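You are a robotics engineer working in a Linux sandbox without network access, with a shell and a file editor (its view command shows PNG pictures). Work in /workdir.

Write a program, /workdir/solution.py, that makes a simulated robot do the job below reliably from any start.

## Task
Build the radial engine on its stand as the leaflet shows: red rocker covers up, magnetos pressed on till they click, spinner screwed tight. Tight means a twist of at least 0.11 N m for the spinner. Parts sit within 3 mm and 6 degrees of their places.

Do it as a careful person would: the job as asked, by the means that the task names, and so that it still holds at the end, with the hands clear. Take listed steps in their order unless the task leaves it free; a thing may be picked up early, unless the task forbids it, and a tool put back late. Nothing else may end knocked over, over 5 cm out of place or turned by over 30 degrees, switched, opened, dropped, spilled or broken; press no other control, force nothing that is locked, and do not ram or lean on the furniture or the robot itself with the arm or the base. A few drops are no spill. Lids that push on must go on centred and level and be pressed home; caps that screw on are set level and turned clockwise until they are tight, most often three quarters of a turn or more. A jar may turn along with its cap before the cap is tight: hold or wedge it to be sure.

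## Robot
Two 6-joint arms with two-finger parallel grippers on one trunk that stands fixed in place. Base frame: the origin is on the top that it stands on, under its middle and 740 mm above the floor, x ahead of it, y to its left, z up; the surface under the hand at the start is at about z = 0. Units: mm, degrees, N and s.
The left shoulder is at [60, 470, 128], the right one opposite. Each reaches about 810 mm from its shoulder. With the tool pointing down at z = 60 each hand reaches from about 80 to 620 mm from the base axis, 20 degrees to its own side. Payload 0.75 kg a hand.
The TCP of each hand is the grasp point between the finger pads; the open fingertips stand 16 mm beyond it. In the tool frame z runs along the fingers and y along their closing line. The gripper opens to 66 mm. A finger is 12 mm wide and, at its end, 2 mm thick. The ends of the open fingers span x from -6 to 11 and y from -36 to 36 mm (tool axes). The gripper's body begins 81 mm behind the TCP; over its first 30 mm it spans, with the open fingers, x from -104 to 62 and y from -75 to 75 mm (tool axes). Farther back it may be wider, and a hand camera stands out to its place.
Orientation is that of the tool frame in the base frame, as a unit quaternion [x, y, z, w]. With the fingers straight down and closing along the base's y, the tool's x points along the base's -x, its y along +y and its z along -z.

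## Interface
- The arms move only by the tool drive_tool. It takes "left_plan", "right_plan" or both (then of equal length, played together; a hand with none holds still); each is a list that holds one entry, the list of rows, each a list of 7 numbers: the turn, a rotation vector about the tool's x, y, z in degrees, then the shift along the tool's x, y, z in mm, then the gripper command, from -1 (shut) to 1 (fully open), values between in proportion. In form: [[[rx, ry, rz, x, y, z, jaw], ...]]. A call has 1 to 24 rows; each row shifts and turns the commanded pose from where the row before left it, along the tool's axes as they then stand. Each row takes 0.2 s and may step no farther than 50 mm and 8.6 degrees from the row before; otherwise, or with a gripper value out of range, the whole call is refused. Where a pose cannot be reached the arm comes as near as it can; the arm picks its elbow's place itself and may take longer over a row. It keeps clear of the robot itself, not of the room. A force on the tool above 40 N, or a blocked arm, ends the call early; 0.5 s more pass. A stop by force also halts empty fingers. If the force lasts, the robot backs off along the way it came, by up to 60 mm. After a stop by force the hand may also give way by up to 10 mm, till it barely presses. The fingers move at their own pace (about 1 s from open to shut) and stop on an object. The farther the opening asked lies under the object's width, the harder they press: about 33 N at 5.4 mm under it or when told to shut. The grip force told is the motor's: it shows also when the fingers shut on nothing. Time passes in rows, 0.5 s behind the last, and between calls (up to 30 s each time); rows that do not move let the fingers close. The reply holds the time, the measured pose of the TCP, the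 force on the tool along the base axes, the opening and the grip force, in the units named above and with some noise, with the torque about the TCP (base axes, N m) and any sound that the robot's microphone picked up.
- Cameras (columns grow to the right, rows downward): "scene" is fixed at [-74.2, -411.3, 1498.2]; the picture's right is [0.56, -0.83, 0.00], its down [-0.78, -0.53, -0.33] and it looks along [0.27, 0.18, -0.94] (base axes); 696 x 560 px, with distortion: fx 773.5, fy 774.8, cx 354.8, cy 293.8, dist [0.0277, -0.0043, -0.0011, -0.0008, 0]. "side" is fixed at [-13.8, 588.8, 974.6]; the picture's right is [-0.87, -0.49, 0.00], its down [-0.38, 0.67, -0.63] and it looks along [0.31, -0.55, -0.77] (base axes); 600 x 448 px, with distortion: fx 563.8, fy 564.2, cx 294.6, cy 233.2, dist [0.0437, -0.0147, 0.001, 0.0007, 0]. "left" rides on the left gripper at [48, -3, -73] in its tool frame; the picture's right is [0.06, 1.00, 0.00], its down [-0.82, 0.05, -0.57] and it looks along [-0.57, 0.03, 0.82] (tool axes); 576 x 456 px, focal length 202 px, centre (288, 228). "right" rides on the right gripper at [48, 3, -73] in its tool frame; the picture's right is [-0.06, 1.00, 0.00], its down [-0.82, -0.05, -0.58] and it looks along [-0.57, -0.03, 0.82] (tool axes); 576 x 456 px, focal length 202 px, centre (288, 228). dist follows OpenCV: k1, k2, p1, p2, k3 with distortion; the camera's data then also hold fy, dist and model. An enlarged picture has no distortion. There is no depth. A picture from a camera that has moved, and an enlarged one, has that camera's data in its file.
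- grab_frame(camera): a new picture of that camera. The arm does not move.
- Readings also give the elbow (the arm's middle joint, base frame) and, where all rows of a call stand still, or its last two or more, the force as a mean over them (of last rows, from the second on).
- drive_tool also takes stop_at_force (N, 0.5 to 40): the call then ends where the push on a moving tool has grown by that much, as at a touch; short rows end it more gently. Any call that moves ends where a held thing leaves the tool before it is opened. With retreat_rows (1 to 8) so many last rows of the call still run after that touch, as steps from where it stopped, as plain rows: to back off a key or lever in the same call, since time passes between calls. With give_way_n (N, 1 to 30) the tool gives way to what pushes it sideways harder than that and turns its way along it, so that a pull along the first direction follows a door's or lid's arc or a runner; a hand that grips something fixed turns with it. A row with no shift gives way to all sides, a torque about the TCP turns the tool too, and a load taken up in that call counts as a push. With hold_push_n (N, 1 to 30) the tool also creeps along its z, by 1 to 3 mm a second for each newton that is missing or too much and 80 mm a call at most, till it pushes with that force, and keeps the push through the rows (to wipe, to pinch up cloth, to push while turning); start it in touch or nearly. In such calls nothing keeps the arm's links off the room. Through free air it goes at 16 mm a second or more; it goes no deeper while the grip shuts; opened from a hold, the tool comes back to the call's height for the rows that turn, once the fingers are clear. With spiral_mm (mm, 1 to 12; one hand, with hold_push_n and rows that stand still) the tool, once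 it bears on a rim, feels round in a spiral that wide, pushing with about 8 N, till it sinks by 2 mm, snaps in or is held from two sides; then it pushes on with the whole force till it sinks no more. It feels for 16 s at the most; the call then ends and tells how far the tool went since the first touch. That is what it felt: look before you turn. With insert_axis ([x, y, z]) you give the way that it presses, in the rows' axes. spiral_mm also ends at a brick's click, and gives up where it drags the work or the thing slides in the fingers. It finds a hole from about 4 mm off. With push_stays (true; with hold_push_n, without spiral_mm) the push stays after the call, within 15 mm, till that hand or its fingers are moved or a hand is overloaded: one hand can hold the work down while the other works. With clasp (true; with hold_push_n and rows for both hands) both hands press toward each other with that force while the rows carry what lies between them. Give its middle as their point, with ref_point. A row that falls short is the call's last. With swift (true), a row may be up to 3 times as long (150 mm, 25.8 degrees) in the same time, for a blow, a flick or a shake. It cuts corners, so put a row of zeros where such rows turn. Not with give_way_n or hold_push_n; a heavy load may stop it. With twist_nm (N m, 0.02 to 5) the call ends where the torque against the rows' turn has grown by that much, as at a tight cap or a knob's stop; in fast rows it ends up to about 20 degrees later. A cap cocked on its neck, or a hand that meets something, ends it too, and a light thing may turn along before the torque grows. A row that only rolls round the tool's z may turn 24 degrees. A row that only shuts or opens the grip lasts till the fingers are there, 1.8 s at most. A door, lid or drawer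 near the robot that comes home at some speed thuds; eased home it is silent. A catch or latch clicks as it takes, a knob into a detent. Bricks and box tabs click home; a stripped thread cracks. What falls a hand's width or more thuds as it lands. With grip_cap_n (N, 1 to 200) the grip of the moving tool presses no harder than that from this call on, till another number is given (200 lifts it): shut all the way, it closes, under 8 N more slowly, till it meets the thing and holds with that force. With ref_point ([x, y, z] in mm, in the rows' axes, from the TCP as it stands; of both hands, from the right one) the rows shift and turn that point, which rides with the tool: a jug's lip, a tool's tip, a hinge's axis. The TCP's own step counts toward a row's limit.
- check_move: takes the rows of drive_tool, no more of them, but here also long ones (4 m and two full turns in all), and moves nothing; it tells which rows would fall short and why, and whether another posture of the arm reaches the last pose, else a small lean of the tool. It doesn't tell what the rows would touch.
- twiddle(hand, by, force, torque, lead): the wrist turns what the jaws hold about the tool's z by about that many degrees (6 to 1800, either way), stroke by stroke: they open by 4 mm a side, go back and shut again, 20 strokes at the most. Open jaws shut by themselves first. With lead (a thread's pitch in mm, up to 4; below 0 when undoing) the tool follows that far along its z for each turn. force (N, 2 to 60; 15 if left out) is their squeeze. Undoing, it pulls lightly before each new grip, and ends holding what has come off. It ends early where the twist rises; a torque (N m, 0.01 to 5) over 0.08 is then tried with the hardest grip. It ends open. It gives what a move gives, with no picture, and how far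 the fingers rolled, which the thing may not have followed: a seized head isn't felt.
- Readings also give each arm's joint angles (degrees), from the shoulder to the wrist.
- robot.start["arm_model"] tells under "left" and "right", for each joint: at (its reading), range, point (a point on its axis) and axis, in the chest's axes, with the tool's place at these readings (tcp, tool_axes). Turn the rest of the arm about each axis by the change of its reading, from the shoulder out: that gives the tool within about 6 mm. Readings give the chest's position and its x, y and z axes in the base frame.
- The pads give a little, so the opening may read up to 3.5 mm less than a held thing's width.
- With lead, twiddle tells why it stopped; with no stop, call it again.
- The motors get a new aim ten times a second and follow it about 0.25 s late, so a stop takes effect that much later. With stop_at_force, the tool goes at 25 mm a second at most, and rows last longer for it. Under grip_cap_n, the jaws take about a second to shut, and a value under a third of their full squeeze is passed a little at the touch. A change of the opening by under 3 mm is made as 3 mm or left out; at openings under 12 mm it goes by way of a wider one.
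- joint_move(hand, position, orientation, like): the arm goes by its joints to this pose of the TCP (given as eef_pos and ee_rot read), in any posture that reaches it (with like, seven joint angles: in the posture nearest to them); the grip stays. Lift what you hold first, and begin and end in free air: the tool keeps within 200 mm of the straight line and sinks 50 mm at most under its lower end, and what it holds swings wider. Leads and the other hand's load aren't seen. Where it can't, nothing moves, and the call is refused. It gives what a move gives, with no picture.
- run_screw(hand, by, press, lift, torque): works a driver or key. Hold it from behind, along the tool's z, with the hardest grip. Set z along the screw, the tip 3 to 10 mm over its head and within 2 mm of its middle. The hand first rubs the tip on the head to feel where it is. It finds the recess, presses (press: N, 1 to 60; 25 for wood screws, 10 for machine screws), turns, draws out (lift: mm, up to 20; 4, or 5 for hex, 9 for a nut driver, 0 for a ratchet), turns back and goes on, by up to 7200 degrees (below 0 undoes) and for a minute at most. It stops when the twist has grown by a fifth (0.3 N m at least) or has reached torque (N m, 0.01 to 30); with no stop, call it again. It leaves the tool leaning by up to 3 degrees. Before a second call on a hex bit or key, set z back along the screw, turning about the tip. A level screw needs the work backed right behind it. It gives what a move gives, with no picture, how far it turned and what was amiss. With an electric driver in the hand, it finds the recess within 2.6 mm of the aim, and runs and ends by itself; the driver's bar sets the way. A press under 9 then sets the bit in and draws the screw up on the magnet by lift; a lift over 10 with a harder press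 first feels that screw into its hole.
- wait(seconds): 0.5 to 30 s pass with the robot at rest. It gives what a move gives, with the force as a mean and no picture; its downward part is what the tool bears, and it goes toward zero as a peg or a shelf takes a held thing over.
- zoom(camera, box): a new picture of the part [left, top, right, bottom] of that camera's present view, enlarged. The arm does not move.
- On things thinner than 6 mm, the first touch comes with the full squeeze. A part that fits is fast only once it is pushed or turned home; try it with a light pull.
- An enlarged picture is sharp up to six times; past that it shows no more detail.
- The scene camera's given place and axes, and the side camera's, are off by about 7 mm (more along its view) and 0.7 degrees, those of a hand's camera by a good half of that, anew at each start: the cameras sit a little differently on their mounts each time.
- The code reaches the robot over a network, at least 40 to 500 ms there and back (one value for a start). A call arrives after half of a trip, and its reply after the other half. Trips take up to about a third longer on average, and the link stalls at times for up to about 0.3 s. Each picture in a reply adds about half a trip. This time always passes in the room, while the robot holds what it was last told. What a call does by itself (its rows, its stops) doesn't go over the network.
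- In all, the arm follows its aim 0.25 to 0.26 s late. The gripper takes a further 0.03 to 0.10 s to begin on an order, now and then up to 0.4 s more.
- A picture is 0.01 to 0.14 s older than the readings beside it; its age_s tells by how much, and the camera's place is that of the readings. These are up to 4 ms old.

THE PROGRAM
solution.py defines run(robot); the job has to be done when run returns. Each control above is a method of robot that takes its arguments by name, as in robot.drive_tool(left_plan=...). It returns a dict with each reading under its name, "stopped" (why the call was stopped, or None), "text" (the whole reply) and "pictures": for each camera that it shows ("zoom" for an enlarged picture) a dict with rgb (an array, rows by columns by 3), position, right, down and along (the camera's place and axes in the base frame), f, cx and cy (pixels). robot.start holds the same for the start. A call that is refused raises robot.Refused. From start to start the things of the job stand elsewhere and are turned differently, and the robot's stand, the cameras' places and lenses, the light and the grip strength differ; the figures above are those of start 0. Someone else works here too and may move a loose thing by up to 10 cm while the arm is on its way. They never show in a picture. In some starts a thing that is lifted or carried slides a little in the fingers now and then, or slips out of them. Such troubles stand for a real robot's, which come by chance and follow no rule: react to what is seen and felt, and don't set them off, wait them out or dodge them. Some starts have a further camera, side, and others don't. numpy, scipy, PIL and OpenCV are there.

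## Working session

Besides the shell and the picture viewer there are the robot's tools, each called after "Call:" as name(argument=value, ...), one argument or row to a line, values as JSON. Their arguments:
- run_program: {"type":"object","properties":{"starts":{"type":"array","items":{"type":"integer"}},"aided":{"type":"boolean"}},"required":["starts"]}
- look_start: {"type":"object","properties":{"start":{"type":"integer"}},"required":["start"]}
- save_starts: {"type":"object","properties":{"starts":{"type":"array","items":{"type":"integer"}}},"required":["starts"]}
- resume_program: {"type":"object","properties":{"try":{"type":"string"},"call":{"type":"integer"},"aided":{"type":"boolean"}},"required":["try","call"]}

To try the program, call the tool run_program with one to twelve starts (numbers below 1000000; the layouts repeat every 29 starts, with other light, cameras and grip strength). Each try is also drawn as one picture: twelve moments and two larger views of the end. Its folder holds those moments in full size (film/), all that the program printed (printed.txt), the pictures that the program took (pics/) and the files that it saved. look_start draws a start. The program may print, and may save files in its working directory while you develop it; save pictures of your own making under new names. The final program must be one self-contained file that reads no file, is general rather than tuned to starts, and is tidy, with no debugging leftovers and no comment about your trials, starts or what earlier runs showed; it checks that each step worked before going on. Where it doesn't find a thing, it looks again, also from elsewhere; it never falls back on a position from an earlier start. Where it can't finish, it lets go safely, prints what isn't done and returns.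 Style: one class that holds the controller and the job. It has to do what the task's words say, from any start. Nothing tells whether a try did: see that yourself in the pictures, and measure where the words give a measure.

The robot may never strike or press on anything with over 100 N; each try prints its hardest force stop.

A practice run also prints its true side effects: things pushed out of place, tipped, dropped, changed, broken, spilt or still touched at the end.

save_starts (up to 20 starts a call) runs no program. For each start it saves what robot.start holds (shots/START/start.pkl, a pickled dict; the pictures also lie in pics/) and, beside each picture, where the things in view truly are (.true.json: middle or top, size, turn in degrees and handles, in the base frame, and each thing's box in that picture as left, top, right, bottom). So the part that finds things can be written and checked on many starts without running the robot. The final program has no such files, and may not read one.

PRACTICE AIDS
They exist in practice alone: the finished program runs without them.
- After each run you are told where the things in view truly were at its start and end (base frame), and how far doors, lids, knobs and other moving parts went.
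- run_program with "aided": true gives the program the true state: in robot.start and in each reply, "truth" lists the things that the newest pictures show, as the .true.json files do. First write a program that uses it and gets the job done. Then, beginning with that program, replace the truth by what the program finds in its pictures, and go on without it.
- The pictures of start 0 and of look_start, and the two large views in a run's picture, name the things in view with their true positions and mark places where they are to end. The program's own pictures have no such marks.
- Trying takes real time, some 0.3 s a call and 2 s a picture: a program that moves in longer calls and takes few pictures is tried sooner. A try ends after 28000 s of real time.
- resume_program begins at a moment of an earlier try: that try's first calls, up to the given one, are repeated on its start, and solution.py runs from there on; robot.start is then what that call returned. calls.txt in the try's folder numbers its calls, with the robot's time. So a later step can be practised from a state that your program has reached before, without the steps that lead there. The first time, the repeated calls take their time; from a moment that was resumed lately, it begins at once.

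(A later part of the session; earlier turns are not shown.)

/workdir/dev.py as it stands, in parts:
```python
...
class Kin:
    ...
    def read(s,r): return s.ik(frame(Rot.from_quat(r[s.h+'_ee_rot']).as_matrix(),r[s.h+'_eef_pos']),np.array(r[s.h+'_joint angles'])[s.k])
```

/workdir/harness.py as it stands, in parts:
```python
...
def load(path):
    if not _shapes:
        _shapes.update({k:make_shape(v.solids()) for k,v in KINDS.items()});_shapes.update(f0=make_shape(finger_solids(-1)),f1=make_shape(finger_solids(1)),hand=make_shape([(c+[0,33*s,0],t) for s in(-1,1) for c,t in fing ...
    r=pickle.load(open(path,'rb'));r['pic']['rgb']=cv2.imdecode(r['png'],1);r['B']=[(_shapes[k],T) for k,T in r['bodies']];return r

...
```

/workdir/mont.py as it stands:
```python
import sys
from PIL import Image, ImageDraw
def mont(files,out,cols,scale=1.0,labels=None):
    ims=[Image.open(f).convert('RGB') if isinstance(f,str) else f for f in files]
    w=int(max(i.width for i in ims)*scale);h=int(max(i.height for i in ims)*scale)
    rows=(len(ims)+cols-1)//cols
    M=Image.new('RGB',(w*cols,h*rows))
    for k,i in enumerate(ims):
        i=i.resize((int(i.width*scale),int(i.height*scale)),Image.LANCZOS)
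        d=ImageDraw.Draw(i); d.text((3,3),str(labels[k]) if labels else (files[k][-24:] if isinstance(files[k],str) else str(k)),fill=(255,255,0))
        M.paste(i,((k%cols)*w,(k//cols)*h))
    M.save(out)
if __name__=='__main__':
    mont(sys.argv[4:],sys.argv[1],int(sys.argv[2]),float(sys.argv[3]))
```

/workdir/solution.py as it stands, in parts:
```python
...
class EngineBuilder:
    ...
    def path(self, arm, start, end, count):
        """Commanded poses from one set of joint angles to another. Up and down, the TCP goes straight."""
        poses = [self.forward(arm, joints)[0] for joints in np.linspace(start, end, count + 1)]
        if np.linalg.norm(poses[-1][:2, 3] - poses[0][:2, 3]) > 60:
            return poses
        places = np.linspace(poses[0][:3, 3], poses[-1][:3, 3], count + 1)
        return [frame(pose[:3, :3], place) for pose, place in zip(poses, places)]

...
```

View /workdir/v/c.png

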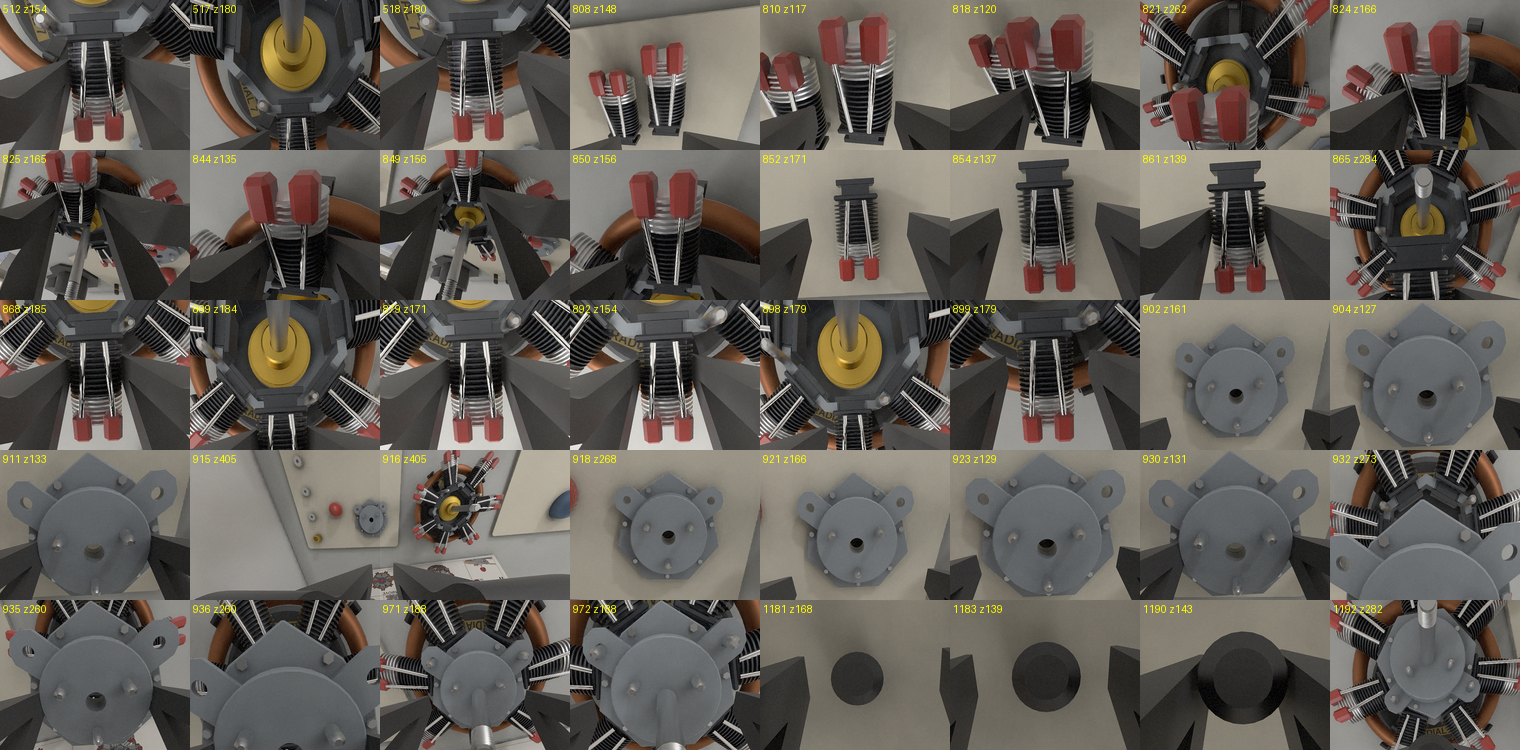

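Call:
run_program(
  starts=[91,92,93,94,95,96,97,98,118,119],
)

```text
start 91: the program ran to its end; ended at 1506 s after 1343 calls; force stops 0; side effects: none; picture: runs/048_start91/film.png
truly, at the start (base frame, mm): engine stand middle [406.0, -173.0, 75.0], turned -88.0 degrees; exhaust ring middle [276.0, -421.0, 15.0], turned -91.0 degrees; cam drum middle [276.0, -421.0, 20.0], turned -91.0 degrees; engine cylinder middle [216.0, -8.0, 24.0], turned -80.0 degrees; engine cylinder middle [200.0, 85.0, 24.0], turned -80.0 degrees; engine cylinder middle [281.0, 3.0, 24.0], turned -80.0 degrees; engine cylinder middle [265.0, 96.0, 24.0], turned -80.0 degrees; engine cylinder middle [346.0, 14.0, 24.0], turned -80.0 degrees; engine cylinder middle [330.0, 107.0, 24.0], turned -80.0 degrees; engine cylinder middle [411.0, 25.0, 24.0], turned -80.0 degrees; front crankcase middle [426.0, -401.0, 23.0], turned -91.0 degrees; planet gear middle [320.0, -549.0, 14.0], turned -91.0 degrees; planet gear middle [368.0, -550.0, 14.0], turned -91.0 degrees; planet gear middle [416.0, -551.0, 14.0], turned -91.0 degrees; sun gear middle [464.0, -551.0, 19.0], turned -91.0 degrees; nose case middle [407.0, 121.0, 24.0], turned -80.0 degrees
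truly, at the end (base frame, mm): engine stand middle [406.0, -174.0, 75.0], turned -88.0 degrees; exhaust ring middle [407.0, -174.0, 41.0], turned 137.0 degrees; cam drum middle [406.0, -174.0, 58.0], turned 16.0 degrees; engine cylinder middle [442.0, -126.0, 64.0], turned 53.0 degrees; engine cylinder middle [392.0, -116.0, 64.0], turned 104.0 degrees; engine cylinder middle [466.0, -171.0, 64.0], turned 2.0 degrees; engine cylinder middle [352.0, -150.0, 64.0], turned 156.0 degrees; engine cylinder middle [445.0, -219.0, 64.0], turned -50.0 degrees; engine cylinder middle [395.0, -232.0, 64.0], turned -101.0 degrees; engine cylinder middle [354.0, -201.0, 64.0], turned -153.0 degrees; front crankcase middle [404.0, -173.0, 85.0], turned -88.0 degrees; planet gear middle [397.0, -158.0, 94.0], turned 142.0 degrees; planet gear middle [398.0, -189.0, 94.0], turned -113.0 degrees; sun gear middle [406.0, -174.0, 99.0], turned 22.0 degrees; nose case middle [407.0, -174.0, 104.0], turned 177.0 degrees; propeller middle [407.0, -174.0, 128.0], turned -88.0 degrees
Trying again: the spinner is not where it was.
The engine is built.

start 92: the program ran to its end; ended at 1434 s after 1298 calls; force stops 0; side effects: none; picture: runs/048_start92/film.png
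truly, at the start (base frame, mm): engine stand middle [376.0, -210.0, 75.0], turned -92.0 degrees; exhaust ring middle [270.0, -379.0, 15.0], turned -91.0 degrees; cam drum middle [270.0, -379.0, 20.0], turned -91.0 degrees; engine cylinder middle [131.0, -38.0, 24.0], turned -94.0 degrees; engine cylinder middle [138.0, 56.0, 24.0], turned -94.0 degrees; engine cylinder middle [197.0, -43.0, 24.0], turned -94.0 degrees; engine cylinder middle [204.0, 51.0, 24.0], turned -94.0 degrees; engine cylinder middle [263.0, -48.0, 24.0], turned -94.0 degrees; engine cylinder middle [270.0, 46.0, 24.0], turned -94.0 degrees; engine cylinder middle [329.0, -53.0, 24.0], turned -94.0 degrees; front crankcase middle [420.0, -360.0, 23.0], turned -91.0 degrees; planet gear middle [313.0, -508.0, 14.0], turned -91.0 degrees; planet gear middle [361.0, -509.0, 14.0], turned -91.0 degrees; planet gear middle [409.0, -510.0, 14.0], turned -91.0 degrees; sun gear middle [457.0, -511.0, 19.0], turned -91.0 degrees; nose case middle [348.0, 41.0, 24.0], turned -94.0 degrees
truly, at the end (base frame, mm): engine stand middle [377.0, -210.0, 75.0], turned -92.0 degrees; exhaust ring middle [377.0, -210.0, 41.0], turned -170.0 degrees; cam drum middle [376.0, -210.0, 58.0], turned -124.0 degrees; engine cylinder middle [436.0, -213.0, 64.0], turned -3.0 degrees; engine cylinder middle [411.0, -258.0, 64.0], turned -54.0 degrees; engine cylinder middle [365.0, -152.0, 64.0], turned 101.0 degrees; engine cylinder middle [324.0, -182.0, 64.0], turned 152.0 degrees; engine cylinder middle [415.0, -165.0, 64.0], turned 49.0 degrees; engine cylinder middle [361.0, -267.0, 64.0], turned -105.0 degrees; engine cylinder middle [322.0, -234.0, 64.0], turned -157.0 degrees; front crankcase middle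 [375.0, -210.0, 85.0], turned -92.0 degrees; planet gear middle [394.0, -211.0, 94.0], turned -102.0 degrees; planet gear middle [368.0, -195.0, 94.0], turned -162.0 degrees; planet gear middle [367.0, -226.0, 94.0], turned -41.0 degrees; sun gear middle [376.0, -210.0, 99.0], turned -85.0 degrees; nose case middle [376.0, -210.0, 104.0], turned 63.0 degrees
Trying again: the sun is not where it was.
Trying again: the nose does not go on in this hold.
The engine is built.

start 93: the program ran to its end; ended at 1531 s after 1112 calls; force stops 0; side effects: none; picture: runs/048_start93/film.png
truly, at the start (base frame, mm): engine stand middle [361.0, -208.0, 75.0], turned -73.0 degrees; exhaust ring middle [267.0, -399.0, 15.0], turned -99.0 degrees; cam drum middle [267.0, -399.0, 20.0], turned -99.0 degrees; engine cylinder middle [215.0, 2.0, 24.0], turned -104.0 degrees; engine cylinder middle [238.0, 93.0, 24.0], turned -104.0 degrees; engine cylinder middle [278.0, -15.0, 24.0], turned -104.0 degrees; engine cylinder middle [302.0, 76.0, 24.0], turned -104.0 degrees; engine cylinder middle [342.0, -31.0, 24.0], turned -104.0 degrees; engine cylinder middle [366.0, 60.0, 24.0], turned -104.0 degrees; engine cylinder middle [406.0, -48.0, 24.0], turned -104.0 degrees; front crankcase middle [418.0, -401.0, 23.0], turned -99.0 degrees; planet gear middle [292.0, -533.0, 14.0], turned -99.0 degrees; planet gear middle [340.0, -540.0, 14.0], turned -99.0 degrees; planet gear middle [387.0, -548.0, 14.0], turned -99.0 degrees; sun gear middle [435.0, -555.0, 19.0], turned -99.0 degrees; nose case middle [442.0, 42.0, 24.0], turned -104.0 degrees
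truly, at the end (base frame, mm): engine stand middle [361.0, -208.0, 75.0], turned -73.0 degrees; exhaust ring middle [361.0, -208.0, 41.0], turned 174.0 degrees; cam drum middle [360.0, -209.0, 58.0], turned -82.0 degrees; engine cylinder middle [417.0, -191.0, 64.0], turned 17.0 degrees; engine cylinder middle [317.0, -249.0, 64.0], turned -138.0 degrees; engine cylinder middle [383.0, -153.0, 64.0], turned 68.0 degrees; engine cylinder middle [332.0, -157.0, 64.0], turned 120.0 degrees; engine cylinder middle [409.0, -242.0, 64.0], turned -35.0 degrees; engine cylinder middle [365.0, -267.0, 64.0], turned -86.0 degrees; engine cylinder middle [302.0, -199.0, 64.0], turned 171.0 degrees; front crankcase middle [359.0, -209.0, 85.0], turned -73.0 degrees; planet gear middle [378.0, -204.0, 94.0], turned -172.0 degrees; planet gear middle [347.0, -196.0, 94.0], turned 144.0 degrees; planet gear middle [357.0, -226.0, 94.0], turned -112.0 degrees; sun gear middle [361.0, -208.0, 99.0], turned -162.0 degrees; nose case middle [361.0, -209.0, 104.0], turned 66.0 degrees
Trying again: a pose is out of reach.
The engine is built.

start 94: the program ran to its end; ended at 1275 s after 1085 calls; force stops 0; side effects: none; picture: runs/048_start94/film.png
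truly, at the start (base frame, mm): engine stand middle [395.0, -183.0, 75.0], turned -104.0 degrees; exhaust ring middle [261.0, -408.0, 15.0], turned -91.0 degrees; cam drum middle [261.0, -408.0, 20.0], turned -91.0 degrees; engine cylinder middle [201.0, 38.0, 24.0], turned -102.0 degrees; engine cylinder middle [220.0, 130.0, 24.0], turned -102.0 degrees; engine cylinder middle [265.0, 24.0, 24.0], turned -102.0 degrees; engine cylinder middle [285.0, 116.0, 24.0], turned -102.0 degrees; engine cylinder middle [330.0, 11.0, 24.0], turned -102.0 degrees; engine cylinder middle [349.0, 103.0, 24.0], turned -102.0 degrees; engine cylinder middle [395.0, -3.0, 24.0], turned -102.0 degrees; front crankcase middle [411.0, -389.0, 23.0], turned -91.0 degrees; planet gear middle [304.0, -537.0, 14.0], turned -91.0 degrees; planet gear middle [352.0, -538.0, 14.0], turned -91.0 degrees; planet gear middle [400.0, -539.0, 14.0], turned -91.0 degrees; sun gear middle [448.0, -540.0, 19.0], turned -91.0 degrees; nose case middle [426.0, 88.0, 24.0], turned -102.0 degrees
truly, at the end (base frame, mm): engine stand middle [395.0, -183.0, 75.0], turned -104.0 degrees; exhaust ring middle [395.0, -183.0, 41.0], turned 136.0 degrees; cam drum middle [395.0, -183.0, 58.0], turned -104.0 degrees; engine cylinder middle [452.0, -197.0, 64.0], turned -14.0 degrees; engine cylinder middle [368.0, -236.0, 64.0], turned -118.0 degrees; engine cylinder middle [396.0, -124.0, 64.0], turned 89.0 degrees; engine cylinder middle [337.0, -195.0, 64.0], turned -168.0 degrees; engine cylinder middle [442.0, -147.0, 64.0], turned 38.0 degrees; engine cylinder middle [350.0, -145.0, 64.0], turned 140.0 degrees; engine cylinder middle [420.0, -237.0, 64.0], turned -66.0 degrees; front crankcase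 middle [393.0, -182.0, 85.0], turned -104.0 degrees; planet gear middle [412.0, -187.0, 94.0], turned -163.0 degrees; planet gear middle [390.0, -166.0, 94.0], turned -173.0 degrees; planet gear middle [383.0, -196.0, 94.0], turned -113.0 degrees; sun gear middle [395.0, -183.0, 99.0], turned -173.0 degrees; nose case middle [395.0, -183.0, 104.0], turned -68.0 degrees
Trying again: the planet is not where it was.
The engine is built.

start 95: the program ran to its end; ended at 1701 s after 1407 calls; force stops 1, the hardest at 40 N; side effects: none; picture: runs/048_start95/film.png
truly, at the start (base frame, mm): engine stand middle [393.0, -192.0, 75.0], turned -82.0 degrees; exhaust ring middle [256.0, -431.0, 15.0], turned -91.0 degrees; cam drum middle [256.0, -431.0, 20.0], turned -91.0 degrees; engine cylinder middle [207.0, 34.0, 24.0], turned -99.0 degrees; engine cylinder middle [222.0, 127.0, 24.0], turned -99.0 degrees; engine cylinder middle [272.0, 24.0, 24.0], turned -99.0 degrees; engine cylinder middle [287.0, 116.0, 24.0], turned -99.0 degrees; engine cylinder middle [337.0, 13.0, 24.0], turned -99.0 degrees; engine cylinder middle [352.0, 106.0, 24.0], turned -99.0 degrees; engine cylinder middle [402.0, 3.0, 24.0], turned -99.0 degrees; front crankcase middle [406.0, -411.0, 23.0], turned -91.0 degrees; planet gear middle [300.0, -559.0, 14.0], turned -91.0 degrees; planet gear middle [348.0, -560.0, 14.0], turned -91.0 degrees; planet gear middle [396.0, -561.0, 14.0], turned -91.0 degrees; sun gear middle [444.0, -561.0, 19.0], turned -91.0 degrees; nose case middle [429.0, 95.0, 24.0], turned -99.0 degrees
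truly, at the end (base frame, mm): engine stand middle [394.0, -191.0, 75.0], turned -82.0 degrees; exhaust ring middle [394.0, -191.0, 41.0], turned 145.0 degrees; cam drum middle [394.0, -191.0, 58.0], turned -155.0 degrees; engine cylinder middle [424.0, -140.0, 64.0], turned 59.0 degrees; engine cylinder middle [337.0, -173.0, 64.0], turned 162.0 degrees; engine cylinder middle [453.0, -183.0, 64.0], turned 8.0 degrees; engine cylinder middle [389.0, -250.0, 64.0], turned -95.0 degrees; engine cylinder middle [373.0, -136.0, 64.0], turned 110.0 degrees; engine cylinder middle [344.0, -224.0, 64.0], turned -147.0 degrees; engine cylinder middle [436.0, -232.0, 64.0], turned -44.0 degrees; front crankcase middle [391.0, -191.0, 85.0], turned -82.0 degrees; planet gear middle [411.0, -189.0, 94.0], turned -164.0 degrees; planet gear middle [382.0, -177.0, 94.0], turned 136.0 degrees; planet gear middle [387.0, -208.0, 94.0], turned -83.0 degrees; sun gear middle [394.0, -191.0, 99.0], turned -152.0 degrees; nose case middle [394.0, -191.0, 104.0], turned 164.0 degrees
Trying again: the cylinder does not go on in this hold.
Trying again: the cylinder is not where it was.
The engine is built.

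start 96: the program ran to its end; ended at 1282 s after 1102 calls; force stops 0; side effects: none; picture: runs/048_start96/film.png
truly, at the start (base frame, mm): engine stand middle [337.0, -198.0, 75.0], turned -118.0 degrees; exhaust ring middle [295.0, -399.0, 15.0], turned -93.0 degrees; cam drum middle [295.0, -399.0, 20.0], turned -93.0 degrees; engine cylinder middle [199.0, 59.0, 24.0], turned -106.0 degrees; engine cylinder middle [226.0, 149.0, 24.0], turned -106.0 degrees; engine cylinder middle [263.0, 41.0, 24.0], turned -106.0 degrees; engine cylinder middle [289.0, 131.0, 24.0], turned -106.0 degrees; engine cylinder middle [326.0, 22.0, 24.0], turned -106.0 degrees; engine cylinder middle [352.0, 113.0, 24.0], turned -106.0 degrees; engine cylinder middle [390.0, 4.0, 24.0], turned -106.0 degrees; front crankcase middle [446.0, -386.0, 23.0], turned -93.0 degrees; planet gear middle [333.0, -530.0, 14.0], turned -93.0 degrees; planet gear middle [381.0, -532.0, 14.0], turned -93.0 degrees; planet gear middle [429.0, -535.0, 14.0], turned -93.0 degrees; sun gear middle [476.0, -538.0, 19.0], turned -93.0 degrees; nose case middle [428.0, 92.0, 24.0], turned -106.0 degrees
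truly, at the end (base frame, mm): engine stand middle [337.0, -198.0, 75.0], turned -118.0 degrees; exhaust ring middle [337.0, -198.0, 41.0], turned -30.0 degrees; cam drum middle [337.0, -199.0, 58.0], turned 149.0 degrees; engine cylinder middle [389.0, -226.0, 64.0], turned -28.0 degrees; engine cylinder middle [299.0, -243.0, 64.0], turned -131.0 degrees; engine cylinder middle [392.0, -175.0, 64.0], turned 24.0 degrees; engine cylinder middle [278.0, -196.0, 64.0], turned 177.0 degrees; engine cylinder middle [353.0, -141.0, 64.0], turned 75.0 degrees; engine cylinder middle [302.0, -150.0, 64.0], turned 127.0 degrees; engine cylinder middle [348.0, -256.0, 64.0], turned -79.0 degrees; front crankcase middle [335.0, -197.0, 85.0], turned -118.0 degrees; planet gear middle [337.0, -180.0, 94.0], turned 70.0 degrees; planet gear middle [353.0, -206.0, 94.0], turned 144.0 degrees; planet gear middle [322.0, -207.0, 94.0], turned -158.0 degrees; sun gear middle [337.0, -198.0, 99.0], turned 158.0 degrees; nose case middle [338.0, -198.0, 104.0], turned 18.0 degrees
Trying again: the cylinder is not where it was.
The engine is built.

start 97: the program ran to its end; ended at 1173 s after 1051 calls; force stops 0; side effects: none; picture: runs/048_start97/film.png
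truly, at the start (base frame, mm): engine stand middle [351.0, -211.0, 75.0], turned -74.0 degrees; exhaust ring middle [294.0, -395.0, 15.0], turned -93.0 degrees; cam drum middle [294.0, -395.0, 20.0], turned -93.0 degrees; engine cylinder middle [211.0, 5.0, 24.0], turned -90.0 degrees; engine cylinder middle [211.0, 99.0, 24.0], turned -90.0 degrees; engine cylinder middle [277.0, 5.0, 24.0], turned -90.0 degrees; engine cylinder middle [277.0, 99.0, 24.0], turned -90.0 degrees; engine cylinder middle [343.0, 5.0, 24.0], turned -90.0 degrees; engine cylinder middle [343.0, 99.0, 24.0], turned -90.0 degrees; engine cylinder middle [409.0, 5.0, 24.0], turned -90.0 degrees; front crankcase middle [445.0, -381.0, 23.0], turned -93.0 degrees; planet gear middle [334.0, -525.0, 14.0], turned -93.0 degrees; planet gear middle [381.0, -527.0, 14.0], turned -93.0 degrees; planet gear middle [429.0, -530.0, 14.0], turned -93.0 degrees; sun gear middle [477.0, -533.0, 19.0], turned -93.0 degrees; nose case middle [421.0, 101.0, 24.0], turned -90.0 degrees
truly, at the end (base frame, mm): engine stand middle [351.0, -211.0, 75.0], turned -74.0 degrees; exhaust ring middle [351.0, -211.0, 41.0], turned 13.0 degrees; cam drum middle [351.0, -211.0, 58.0], turned -107.0 degrees; engine cylinder middle [408.0, -194.0, 64.0], turned 16.0 degrees; engine cylinder middle [399.0, -245.0, 64.0], turned -36.0 degrees; engine cylinder middle [374.0, -156.0, 64.0], turned 67.0 degrees; engine cylinder middle [323.0, -159.0, 64.0], turned 118.0 degrees; engine cylinder middle [354.0, -270.0, 64.0], turned -87.0 degrees; engine cylinder middle [307.0, -250.0, 64.0], turned -139.0 degrees; engine cylinder middle [293.0, -201.0, 64.0], turned 170.0 degrees; front crankcase middle [349.0,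 -211.0, 85.0], turned -74.0 degrees; planet gear middle [368.0, -206.0, 94.0], turned -156.0 degrees; planet gear middle [339.0, -198.0, 94.0], turned 128.0 degrees; planet gear middle [347.0, -228.0, 94.0], turned -113.0 degrees; sun gear middle [351.0, -211.0, 99.0], turned -148.0 degrees; nose case middle [351.0, -211.0, 104.0], turned 76.0 degrees
The engine is built.

start 98: the program ran to its end; ended at 1577 s after 1229 calls; force stops 0; side effects: none; picture: runs/048_start98/film.png
truly, at the start (base frame, mm): engine stand middle [382.0, -239.0, 75.0], turned -119.0 degrees; exhaust ring middle [266.0, -445.0, 15.0], turned -85.0 degrees; cam drum middle [266.0, -445.0, 20.0], turned -85.0 degrees; engine cylinder middle [225.0, -50.0, 24.0], turned -90.0 degrees; engine cylinder middle [225.0, 44.0, 24.0], turned -90.0 degrees; engine cylinder middle [291.0, -50.0, 24.0], turned -90.0 degrees; engine cylinder middle [291.0, 44.0, 24.0], turned -90.0 degrees; engine cylinder middle [357.0, -50.0, 24.0], turned -90.0 degrees; engine cylinder middle [357.0, 44.0, 24.0], turned -90.0 degrees; engine cylinder middle [423.0, -50.0, 24.0], turned -90.0 degrees; front crankcase middle [414.0, -411.0, 23.0], turned -85.0 degrees; planet gear middle [323.0, -569.0, 14.0], turned -85.0 degrees; planet gear middle [371.0, -565.0, 14.0], turned -85.0 degrees; planet gear middle [419.0, -561.0, 14.0], turned -85.0 degrees; sun gear middle [467.0, -557.0, 19.0], turned -85.0 degrees; nose case middle [435.0, 46.0, 24.0], turned -90.0 degrees
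truly, at the end (base frame, mm): engine stand middle [382.0, -240.0, 75.0], turned -119.0 degrees; exhaust ring middle [382.0, -240.0, 41.0], turned 94.0 degrees; cam drum middle [381.0, -240.0, 58.0], turned 174.0 degrees; engine cylinder middle [398.0, -182.0, 64.0], turned 74.0 degrees; engine cylinder middle [347.0, -192.0, 64.0], turned 126.0 degrees; engine cylinder middle [436.0, -217.0, 64.0], turned 23.0 degrees; engine cylinder middle [392.0, -298.0, 64.0], turned -80.0 degrees; engine cylinder middle [434.0, -268.0, 64.0], turned -28.0 degrees; engine cylinder middle [323.0, -236.0, 64.0], turned 177.0 degrees; engine cylinder middle [343.0, -284.0, 64.0], turned -131.0 degrees; front crankcase middle [380.0, -239.0, 85.0], turned -118.0 degrees; planet gear middle [398.0, -248.0, 94.0], turned -179.0 degrees; planet gear middle [381.0, -221.0, 94.0], turned 99.0 degrees; planet gear middle [366.0, -249.0, 94.0], turned -119.0 degrees; sun gear middle [382.0, -239.0, 99.0], turned 173.0 degrees; nose case middle [381.0, -239.0, 104.0], turned 28.0 degrees
Trying again: the ring slipped out of the fingers.
The engine is built.

start 118: the program ran to its end; ended at 1862 s after 1292 calls; force stops 0; side effects: none; picture: runs/048_start118/film.png
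truly, at the start (base frame, mm): engine stand middle [324.0, -226.0, 75.0], turned -96.0 degrees; exhaust ring middle [275.0, -430.0, 15.0], turned -83.0 degrees; cam drum middle [275.0, -430.0, 20.0], turned -83.0 degrees; engine cylinder middle [218.0, -6.0, 24.0], turned -102.0 degrees; engine cylinder middle [238.0, 86.0, 24.0], turned -102.0 degrees; engine cylinder middle [282.0, -20.0, 24.0], turned -102.0 degrees; engine cylinder middle [302.0, 72.0, 24.0], turned -102.0 degrees; engine cylinder middle [346.0, -34.0, 24.0], turned -102.0 degrees; engine cylinder middle [367.0, 57.0, 24.0], turned -102.0 degrees; engine cylinder middle [411.0, -49.0, 24.0], turned -102.0 degrees; front crankcase middle [422.0, -391.0, 23.0], turned -83.0 degrees; planet gear middle [336.0, -552.0, 14.0], turned -83.0 degrees; planet gear middle [383.0, -546.0, 14.0], turned -83.0 degrees; planet gear middle [431.0, -541.0, 14.0], turned -83.0 degrees; sun gear middle [479.0, -535.0, 19.0], turned -83.0 degrees; nose case middle [443.0, 42.0, 24.0], turned -102.0 degrees
truly, at the end (base frame, mm): engine stand middle [248.0, -246.0, 75.0], turned -99.0 degrees; exhaust ring middle [248.0, -246.0, 41.0], turned -77.0 degrees; cam drum middle [248.0, -245.0, 58.0], turned -177.0 degrees; engine cylinder middle [278.0, -297.0, 64.0], turned -60.0 degrees; engine cylinder middle [192.0, -263.0, 64.0], turned -163.0 degrees; engine cylinder middle [291.0, -205.0, 64.0], turned 43.0 degrees; engine cylinder middle [199.0, -212.0, 64.0], turned 145.0 degrees; engine cylinder middle [244.0, -186.0, 64.0], turned 94.0 degrees; engine cylinder middle [227.0, -301.0, 64.0], turned -111.0 degrees; engine cylinder middle [307.0, -255.0, 64.0], turned -9.0 degrees; front crankcase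 middle [246.0, -245.0, 85.0], turned -99.0 degrees; planet gear middle [266.0, -248.0, 94.0], turned -163.0 degrees; planet gear middle [237.0, -259.0, 94.0], turned -109.0 degrees; planet gear middle [242.0, -229.0, 94.0], turned 135.0 degrees; sun gear middle [248.0, -246.0, 99.0], turned -136.0 degrees; nose case middle [248.0, -246.0, 104.0], turned 26.0 degrees
Trying again: the ring does not go on in this hold.
Trying again: the ring slipped out of the fingers.
The engine is built.

start 119: the program ran to its end; ended at 1512 s after 1148 calls; force stops 0; side effects: none; picture: runs/048_start119/film.png
truly, at the start (base frame, mm): engine stand middle [410.0, -207.0, 75.0], turned -65.0 degrees; exhaust ring middle [294.0, -409.0, 15.0], turned -96.0 degrees; cam drum middle [294.0, -409.0, 20.0], turned -96.0 degrees; engine cylinder middle [174.0, -34.0, 24.0], turned -68.0 degrees; engine cylinder middle [139.0, 53.0, 24.0], turned -68.0 degrees; engine cylinder middle [235.0, -9.0, 24.0], turned -68.0 degrees; engine cylinder middle [200.0, 78.0, 24.0], turned -68.0 degrees; engine cylinder middle [296.0, 16.0, 24.0], turned -68.0 degrees; engine cylinder middle [261.0, 103.0, 24.0], turned -68.0 degrees; engine cylinder middle [358.0, 41.0, 24.0], turned -68.0 degrees; front crankcase middle [445.0, -403.0, 23.0], turned -96.0 degrees; planet gear middle [326.0, -541.0, 14.0], turned -96.0 degrees; planet gear middle [373.0, -546.0, 14.0], turned -96.0 degrees; planet gear middle [421.0, -551.0, 14.0], turned -96.0 degrees; sun gear middle [469.0, -556.0, 19.0], turned -96.0 degrees; nose case middle [332.0, 134.0, 24.0], turned -68.0 degrees
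truly, at the end (base frame, mm): engine stand middle [410.0, -207.0, 75.0], turned -65.0 degrees; exhaust ring middle [410.0, -207.0, 41.0], turned 20.0 degrees; cam drum middle [410.0, -207.0, 58.0], turned 49.0 degrees; engine cylinder middle [425.0, -149.0, 64.0], turned 76.0 degrees; engine cylinder middle [463.0, -234.0, 64.0], turned -27.0 degrees; engine cylinder middle [464.0, -183.0, 64.0], turned 25.0 degrees; engine cylinder middle [423.0, -265.0, 64.0], turned -78.0 degrees; engine cylinder middle [374.0, -159.0, 64.0], turned 127.0 degrees; engine cylinder middle [373.0, -253.0, 64.0], turned -130.0 degrees; engine cylinder middle [351.0, -206.0, 64.0], turned 179.0 degrees; front crankcase middle [408.0, -208.0, 85.0], turned -65.0 degrees; planet gear middle [426.0, -200.0, 94.0], turned -151.0 degrees; planet gear middle [396.0, -197.0, 94.0], turned 133.0 degrees; planet gear middle [409.0, -225.0, 94.0], turned -107.0 degrees; sun gear middle [410.0, -207.0, 99.0], turned -29.0 degrees; nose case middle [410.0, -207.0, 104.0], turned 93.0 degrees
Trying again: the cover is not where it was.
The engine is built.
```

```bash
cd /workdir; python - <<'E'
import re
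s=open('t32.py').read()
s=re.sub(r"truth=\{.*\}\n","truth={91:(406,-174,-88),92:(377,-210,-92),93:(361,-208,-73),94:(395,-183,-104),95:(394,-191,-82),96:(337,-198,-118),97:(351,-211,-74),98:(382,-240,-119),118:(248,-246,-99),119:(410,-207,-65)}\n",s).replace('044_','048_')
open('t34.py','w').write(s)
E
python t34.py; ls runs/048_start118/film; head -20 runs/048_start118/calls.txt; awk 'NF>4' runs/048_start95/calls.txt | head; cat runs/048_start95/printed.txt
```

```text
91 propeller off by 0.7 deg, tips 202 mm apart
92 propeller off by 0.8 deg, tips 204 mm apart
93 propeller off by 1.4 deg, tips 199 mm apart
94 propeller off by 0.6 deg, tips 199 mm apart
95 propeller off by -0.0 deg, tips 199 mm apart
96 propeller off by 0.0 deg, tips 202 mm apart
97 propeller off by 0.6 deg, tips 199 mm apart
98 propeller off by 2.6 deg, tips 200 mm apart
118 propeller off by 0.3 deg, tips 204 mm apart
119 propeller off by -0.9 deg, tips 201 mm apart
00_0s.png
01_50s.png
02_108s.png
03_176s.png
04_271s.png
05_418s.png
06_675s.png
07_835s.png
08_1030s.png
09_1267s.png
10_1560s.png
11_1862s.png
1 0.6 s zoom
2 1.4 s zoom
3 6.8 s drive_tool
4 9.0 s drive_tool
5 9.4 s zoom
6 10.0 s zoom
7 11.2 s zoom
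8 14.1 s drive_tool
9 14.5 s zoom
10 18.2 s drive_tool
11 18.7 s zoom
12 19.3 s zoom
13 20.3 s zoom
14 24.0 s drive_tool
15 24.4 s zoom
16 25.0 s zoom
17 26.2 s zoom
18 29.4 s drive_tool
19 29.9 s zoom
20 33.9 s drive_tool
Trying again: the cylinder does not go on in this hold.
Trying again: the cylinder is not where it was.
The engine is built.
```

View /workdir/v/a.png

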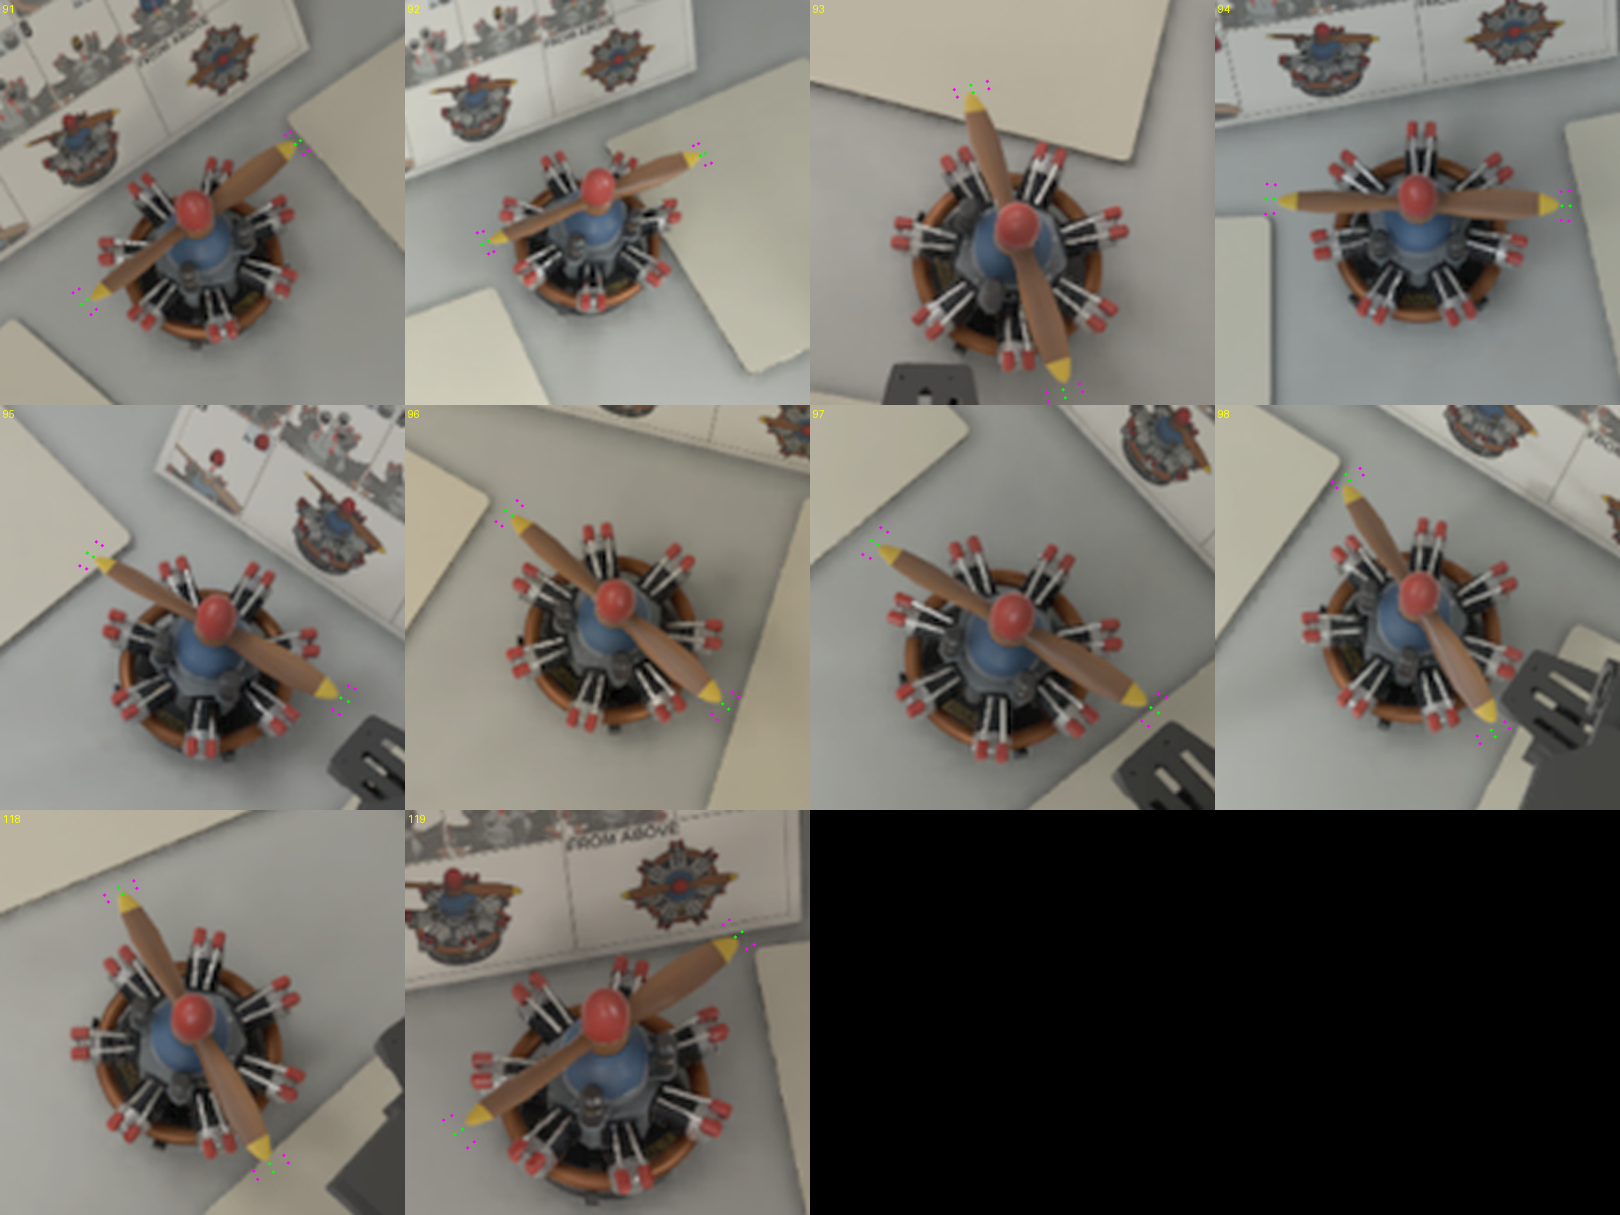

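View /workdir/v/b.png

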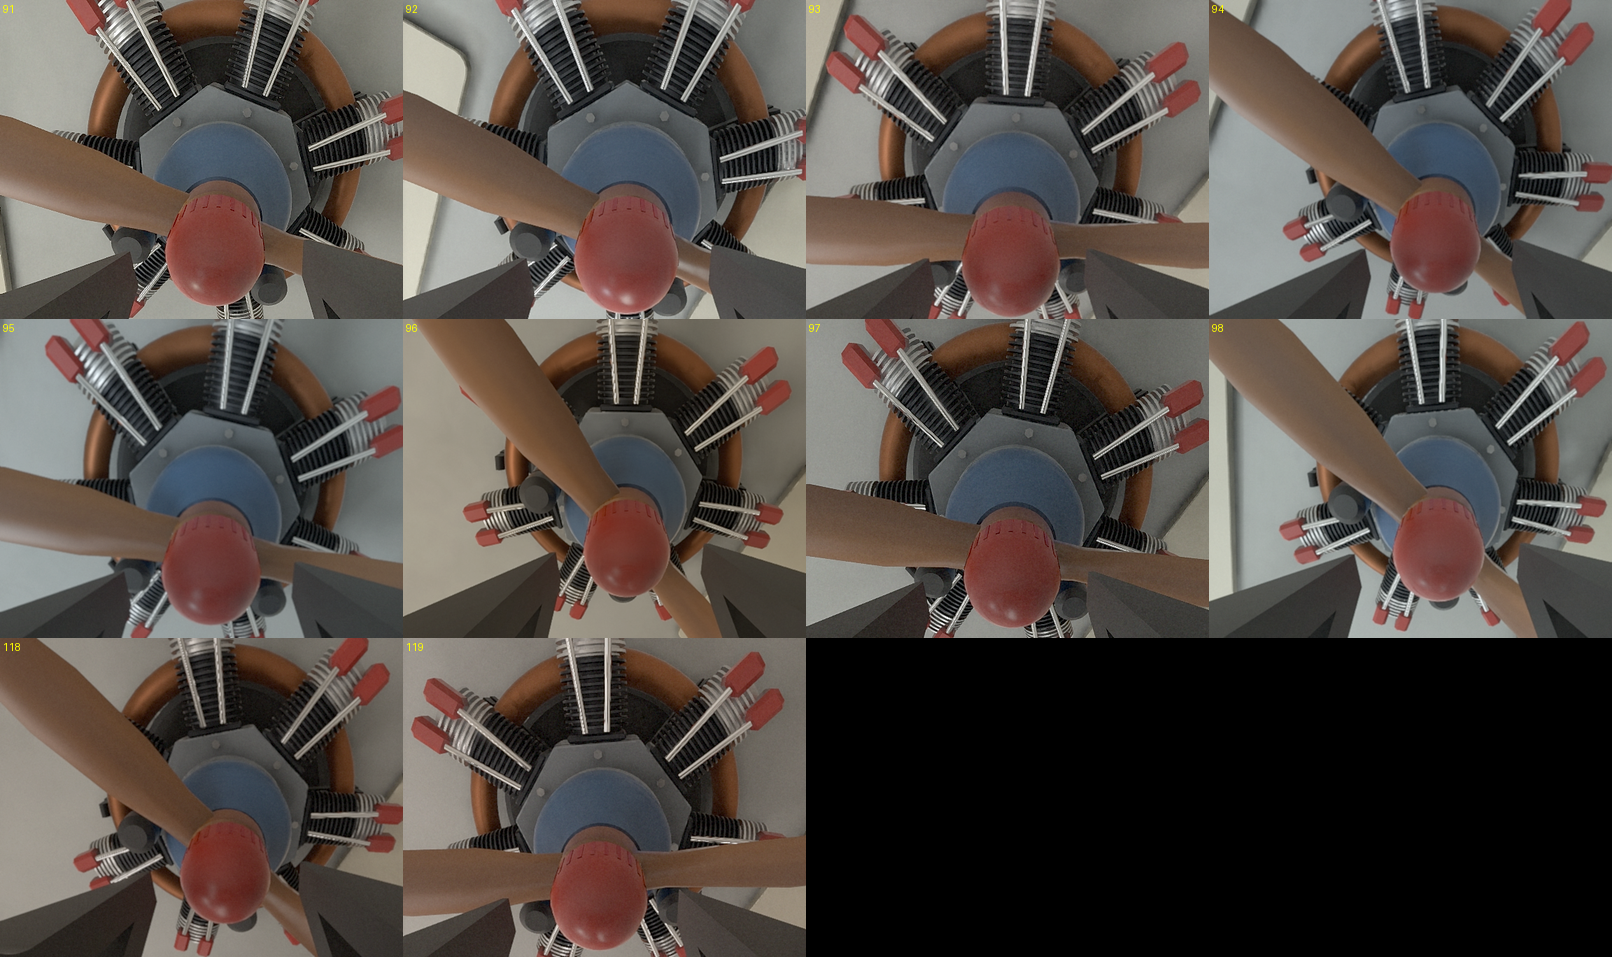

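View /workdir/runs/048_start118/film.png

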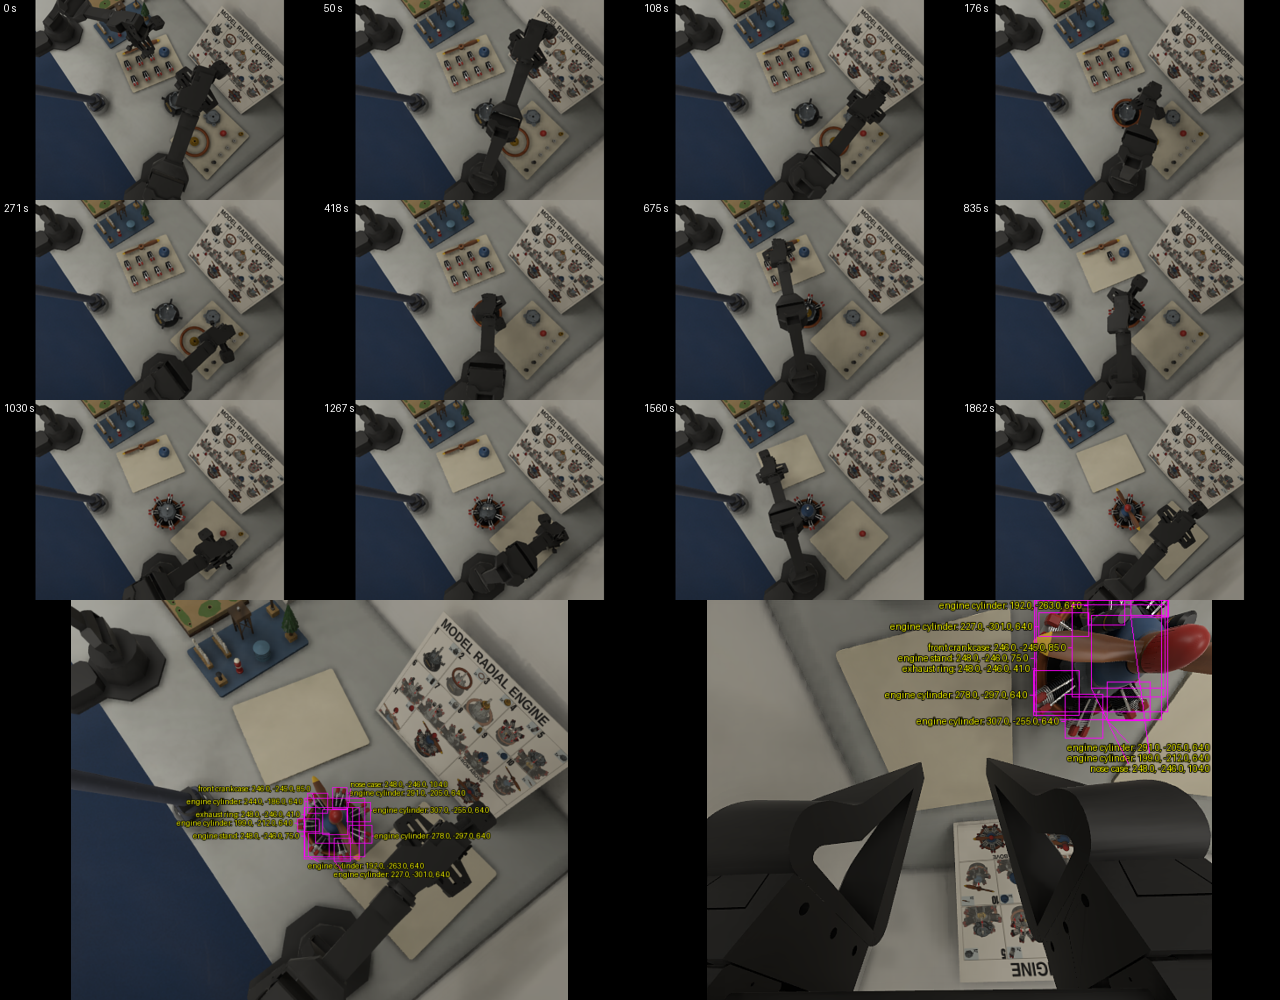

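```bash
cd /workdir; python - <<'E'
import glob,os,json
from mont import mont
from PIL import Image
import numpy as np
def pics(run): return sorted(glob.glob(run+'/pics/*_zoom.png'),key=lambda f:int(os.path.basename(f).split('_')[0]))
def arr(f): return np.array(Image.open(f).convert('RGB'))/255.
def bright(f): return Image.fromarray((255*arr(f)**(1/1.5)).astype(np.uint8))
def blue(f):
    a=arr(f)[::4,::4];return np.mean((a[...,2]>1.35*a[...,0])&(a[...,2]>0.1))
def lab(s,f): return f'{s} #'+os.path.basename(f)[:-9]+' z%.0f'%json.load(open(f[:-4]+'.json'))['position'][2]
a=pics('runs/048_start118');b=pics('runs/048_start98');c=pics('runs/048_start91')
k=next(i for i in range(len(c)-60,len(c)) if blue(c[i])>0.1)
sel=[(118,f) for f in a[2:12]+a[39:67]]+[(98,f) for f in b[33:49]]+[(91,f) for f in c[k-2:k]]
mont([bright(f) for s,f in sel],'v/c.png',8,0.33,[lab(s,f) for s,f in sel])
E
cmp solution.py runs/048_start119/solution.py && echo "solution.py is the tried file"
```

```text
solution.py is the tried file
```

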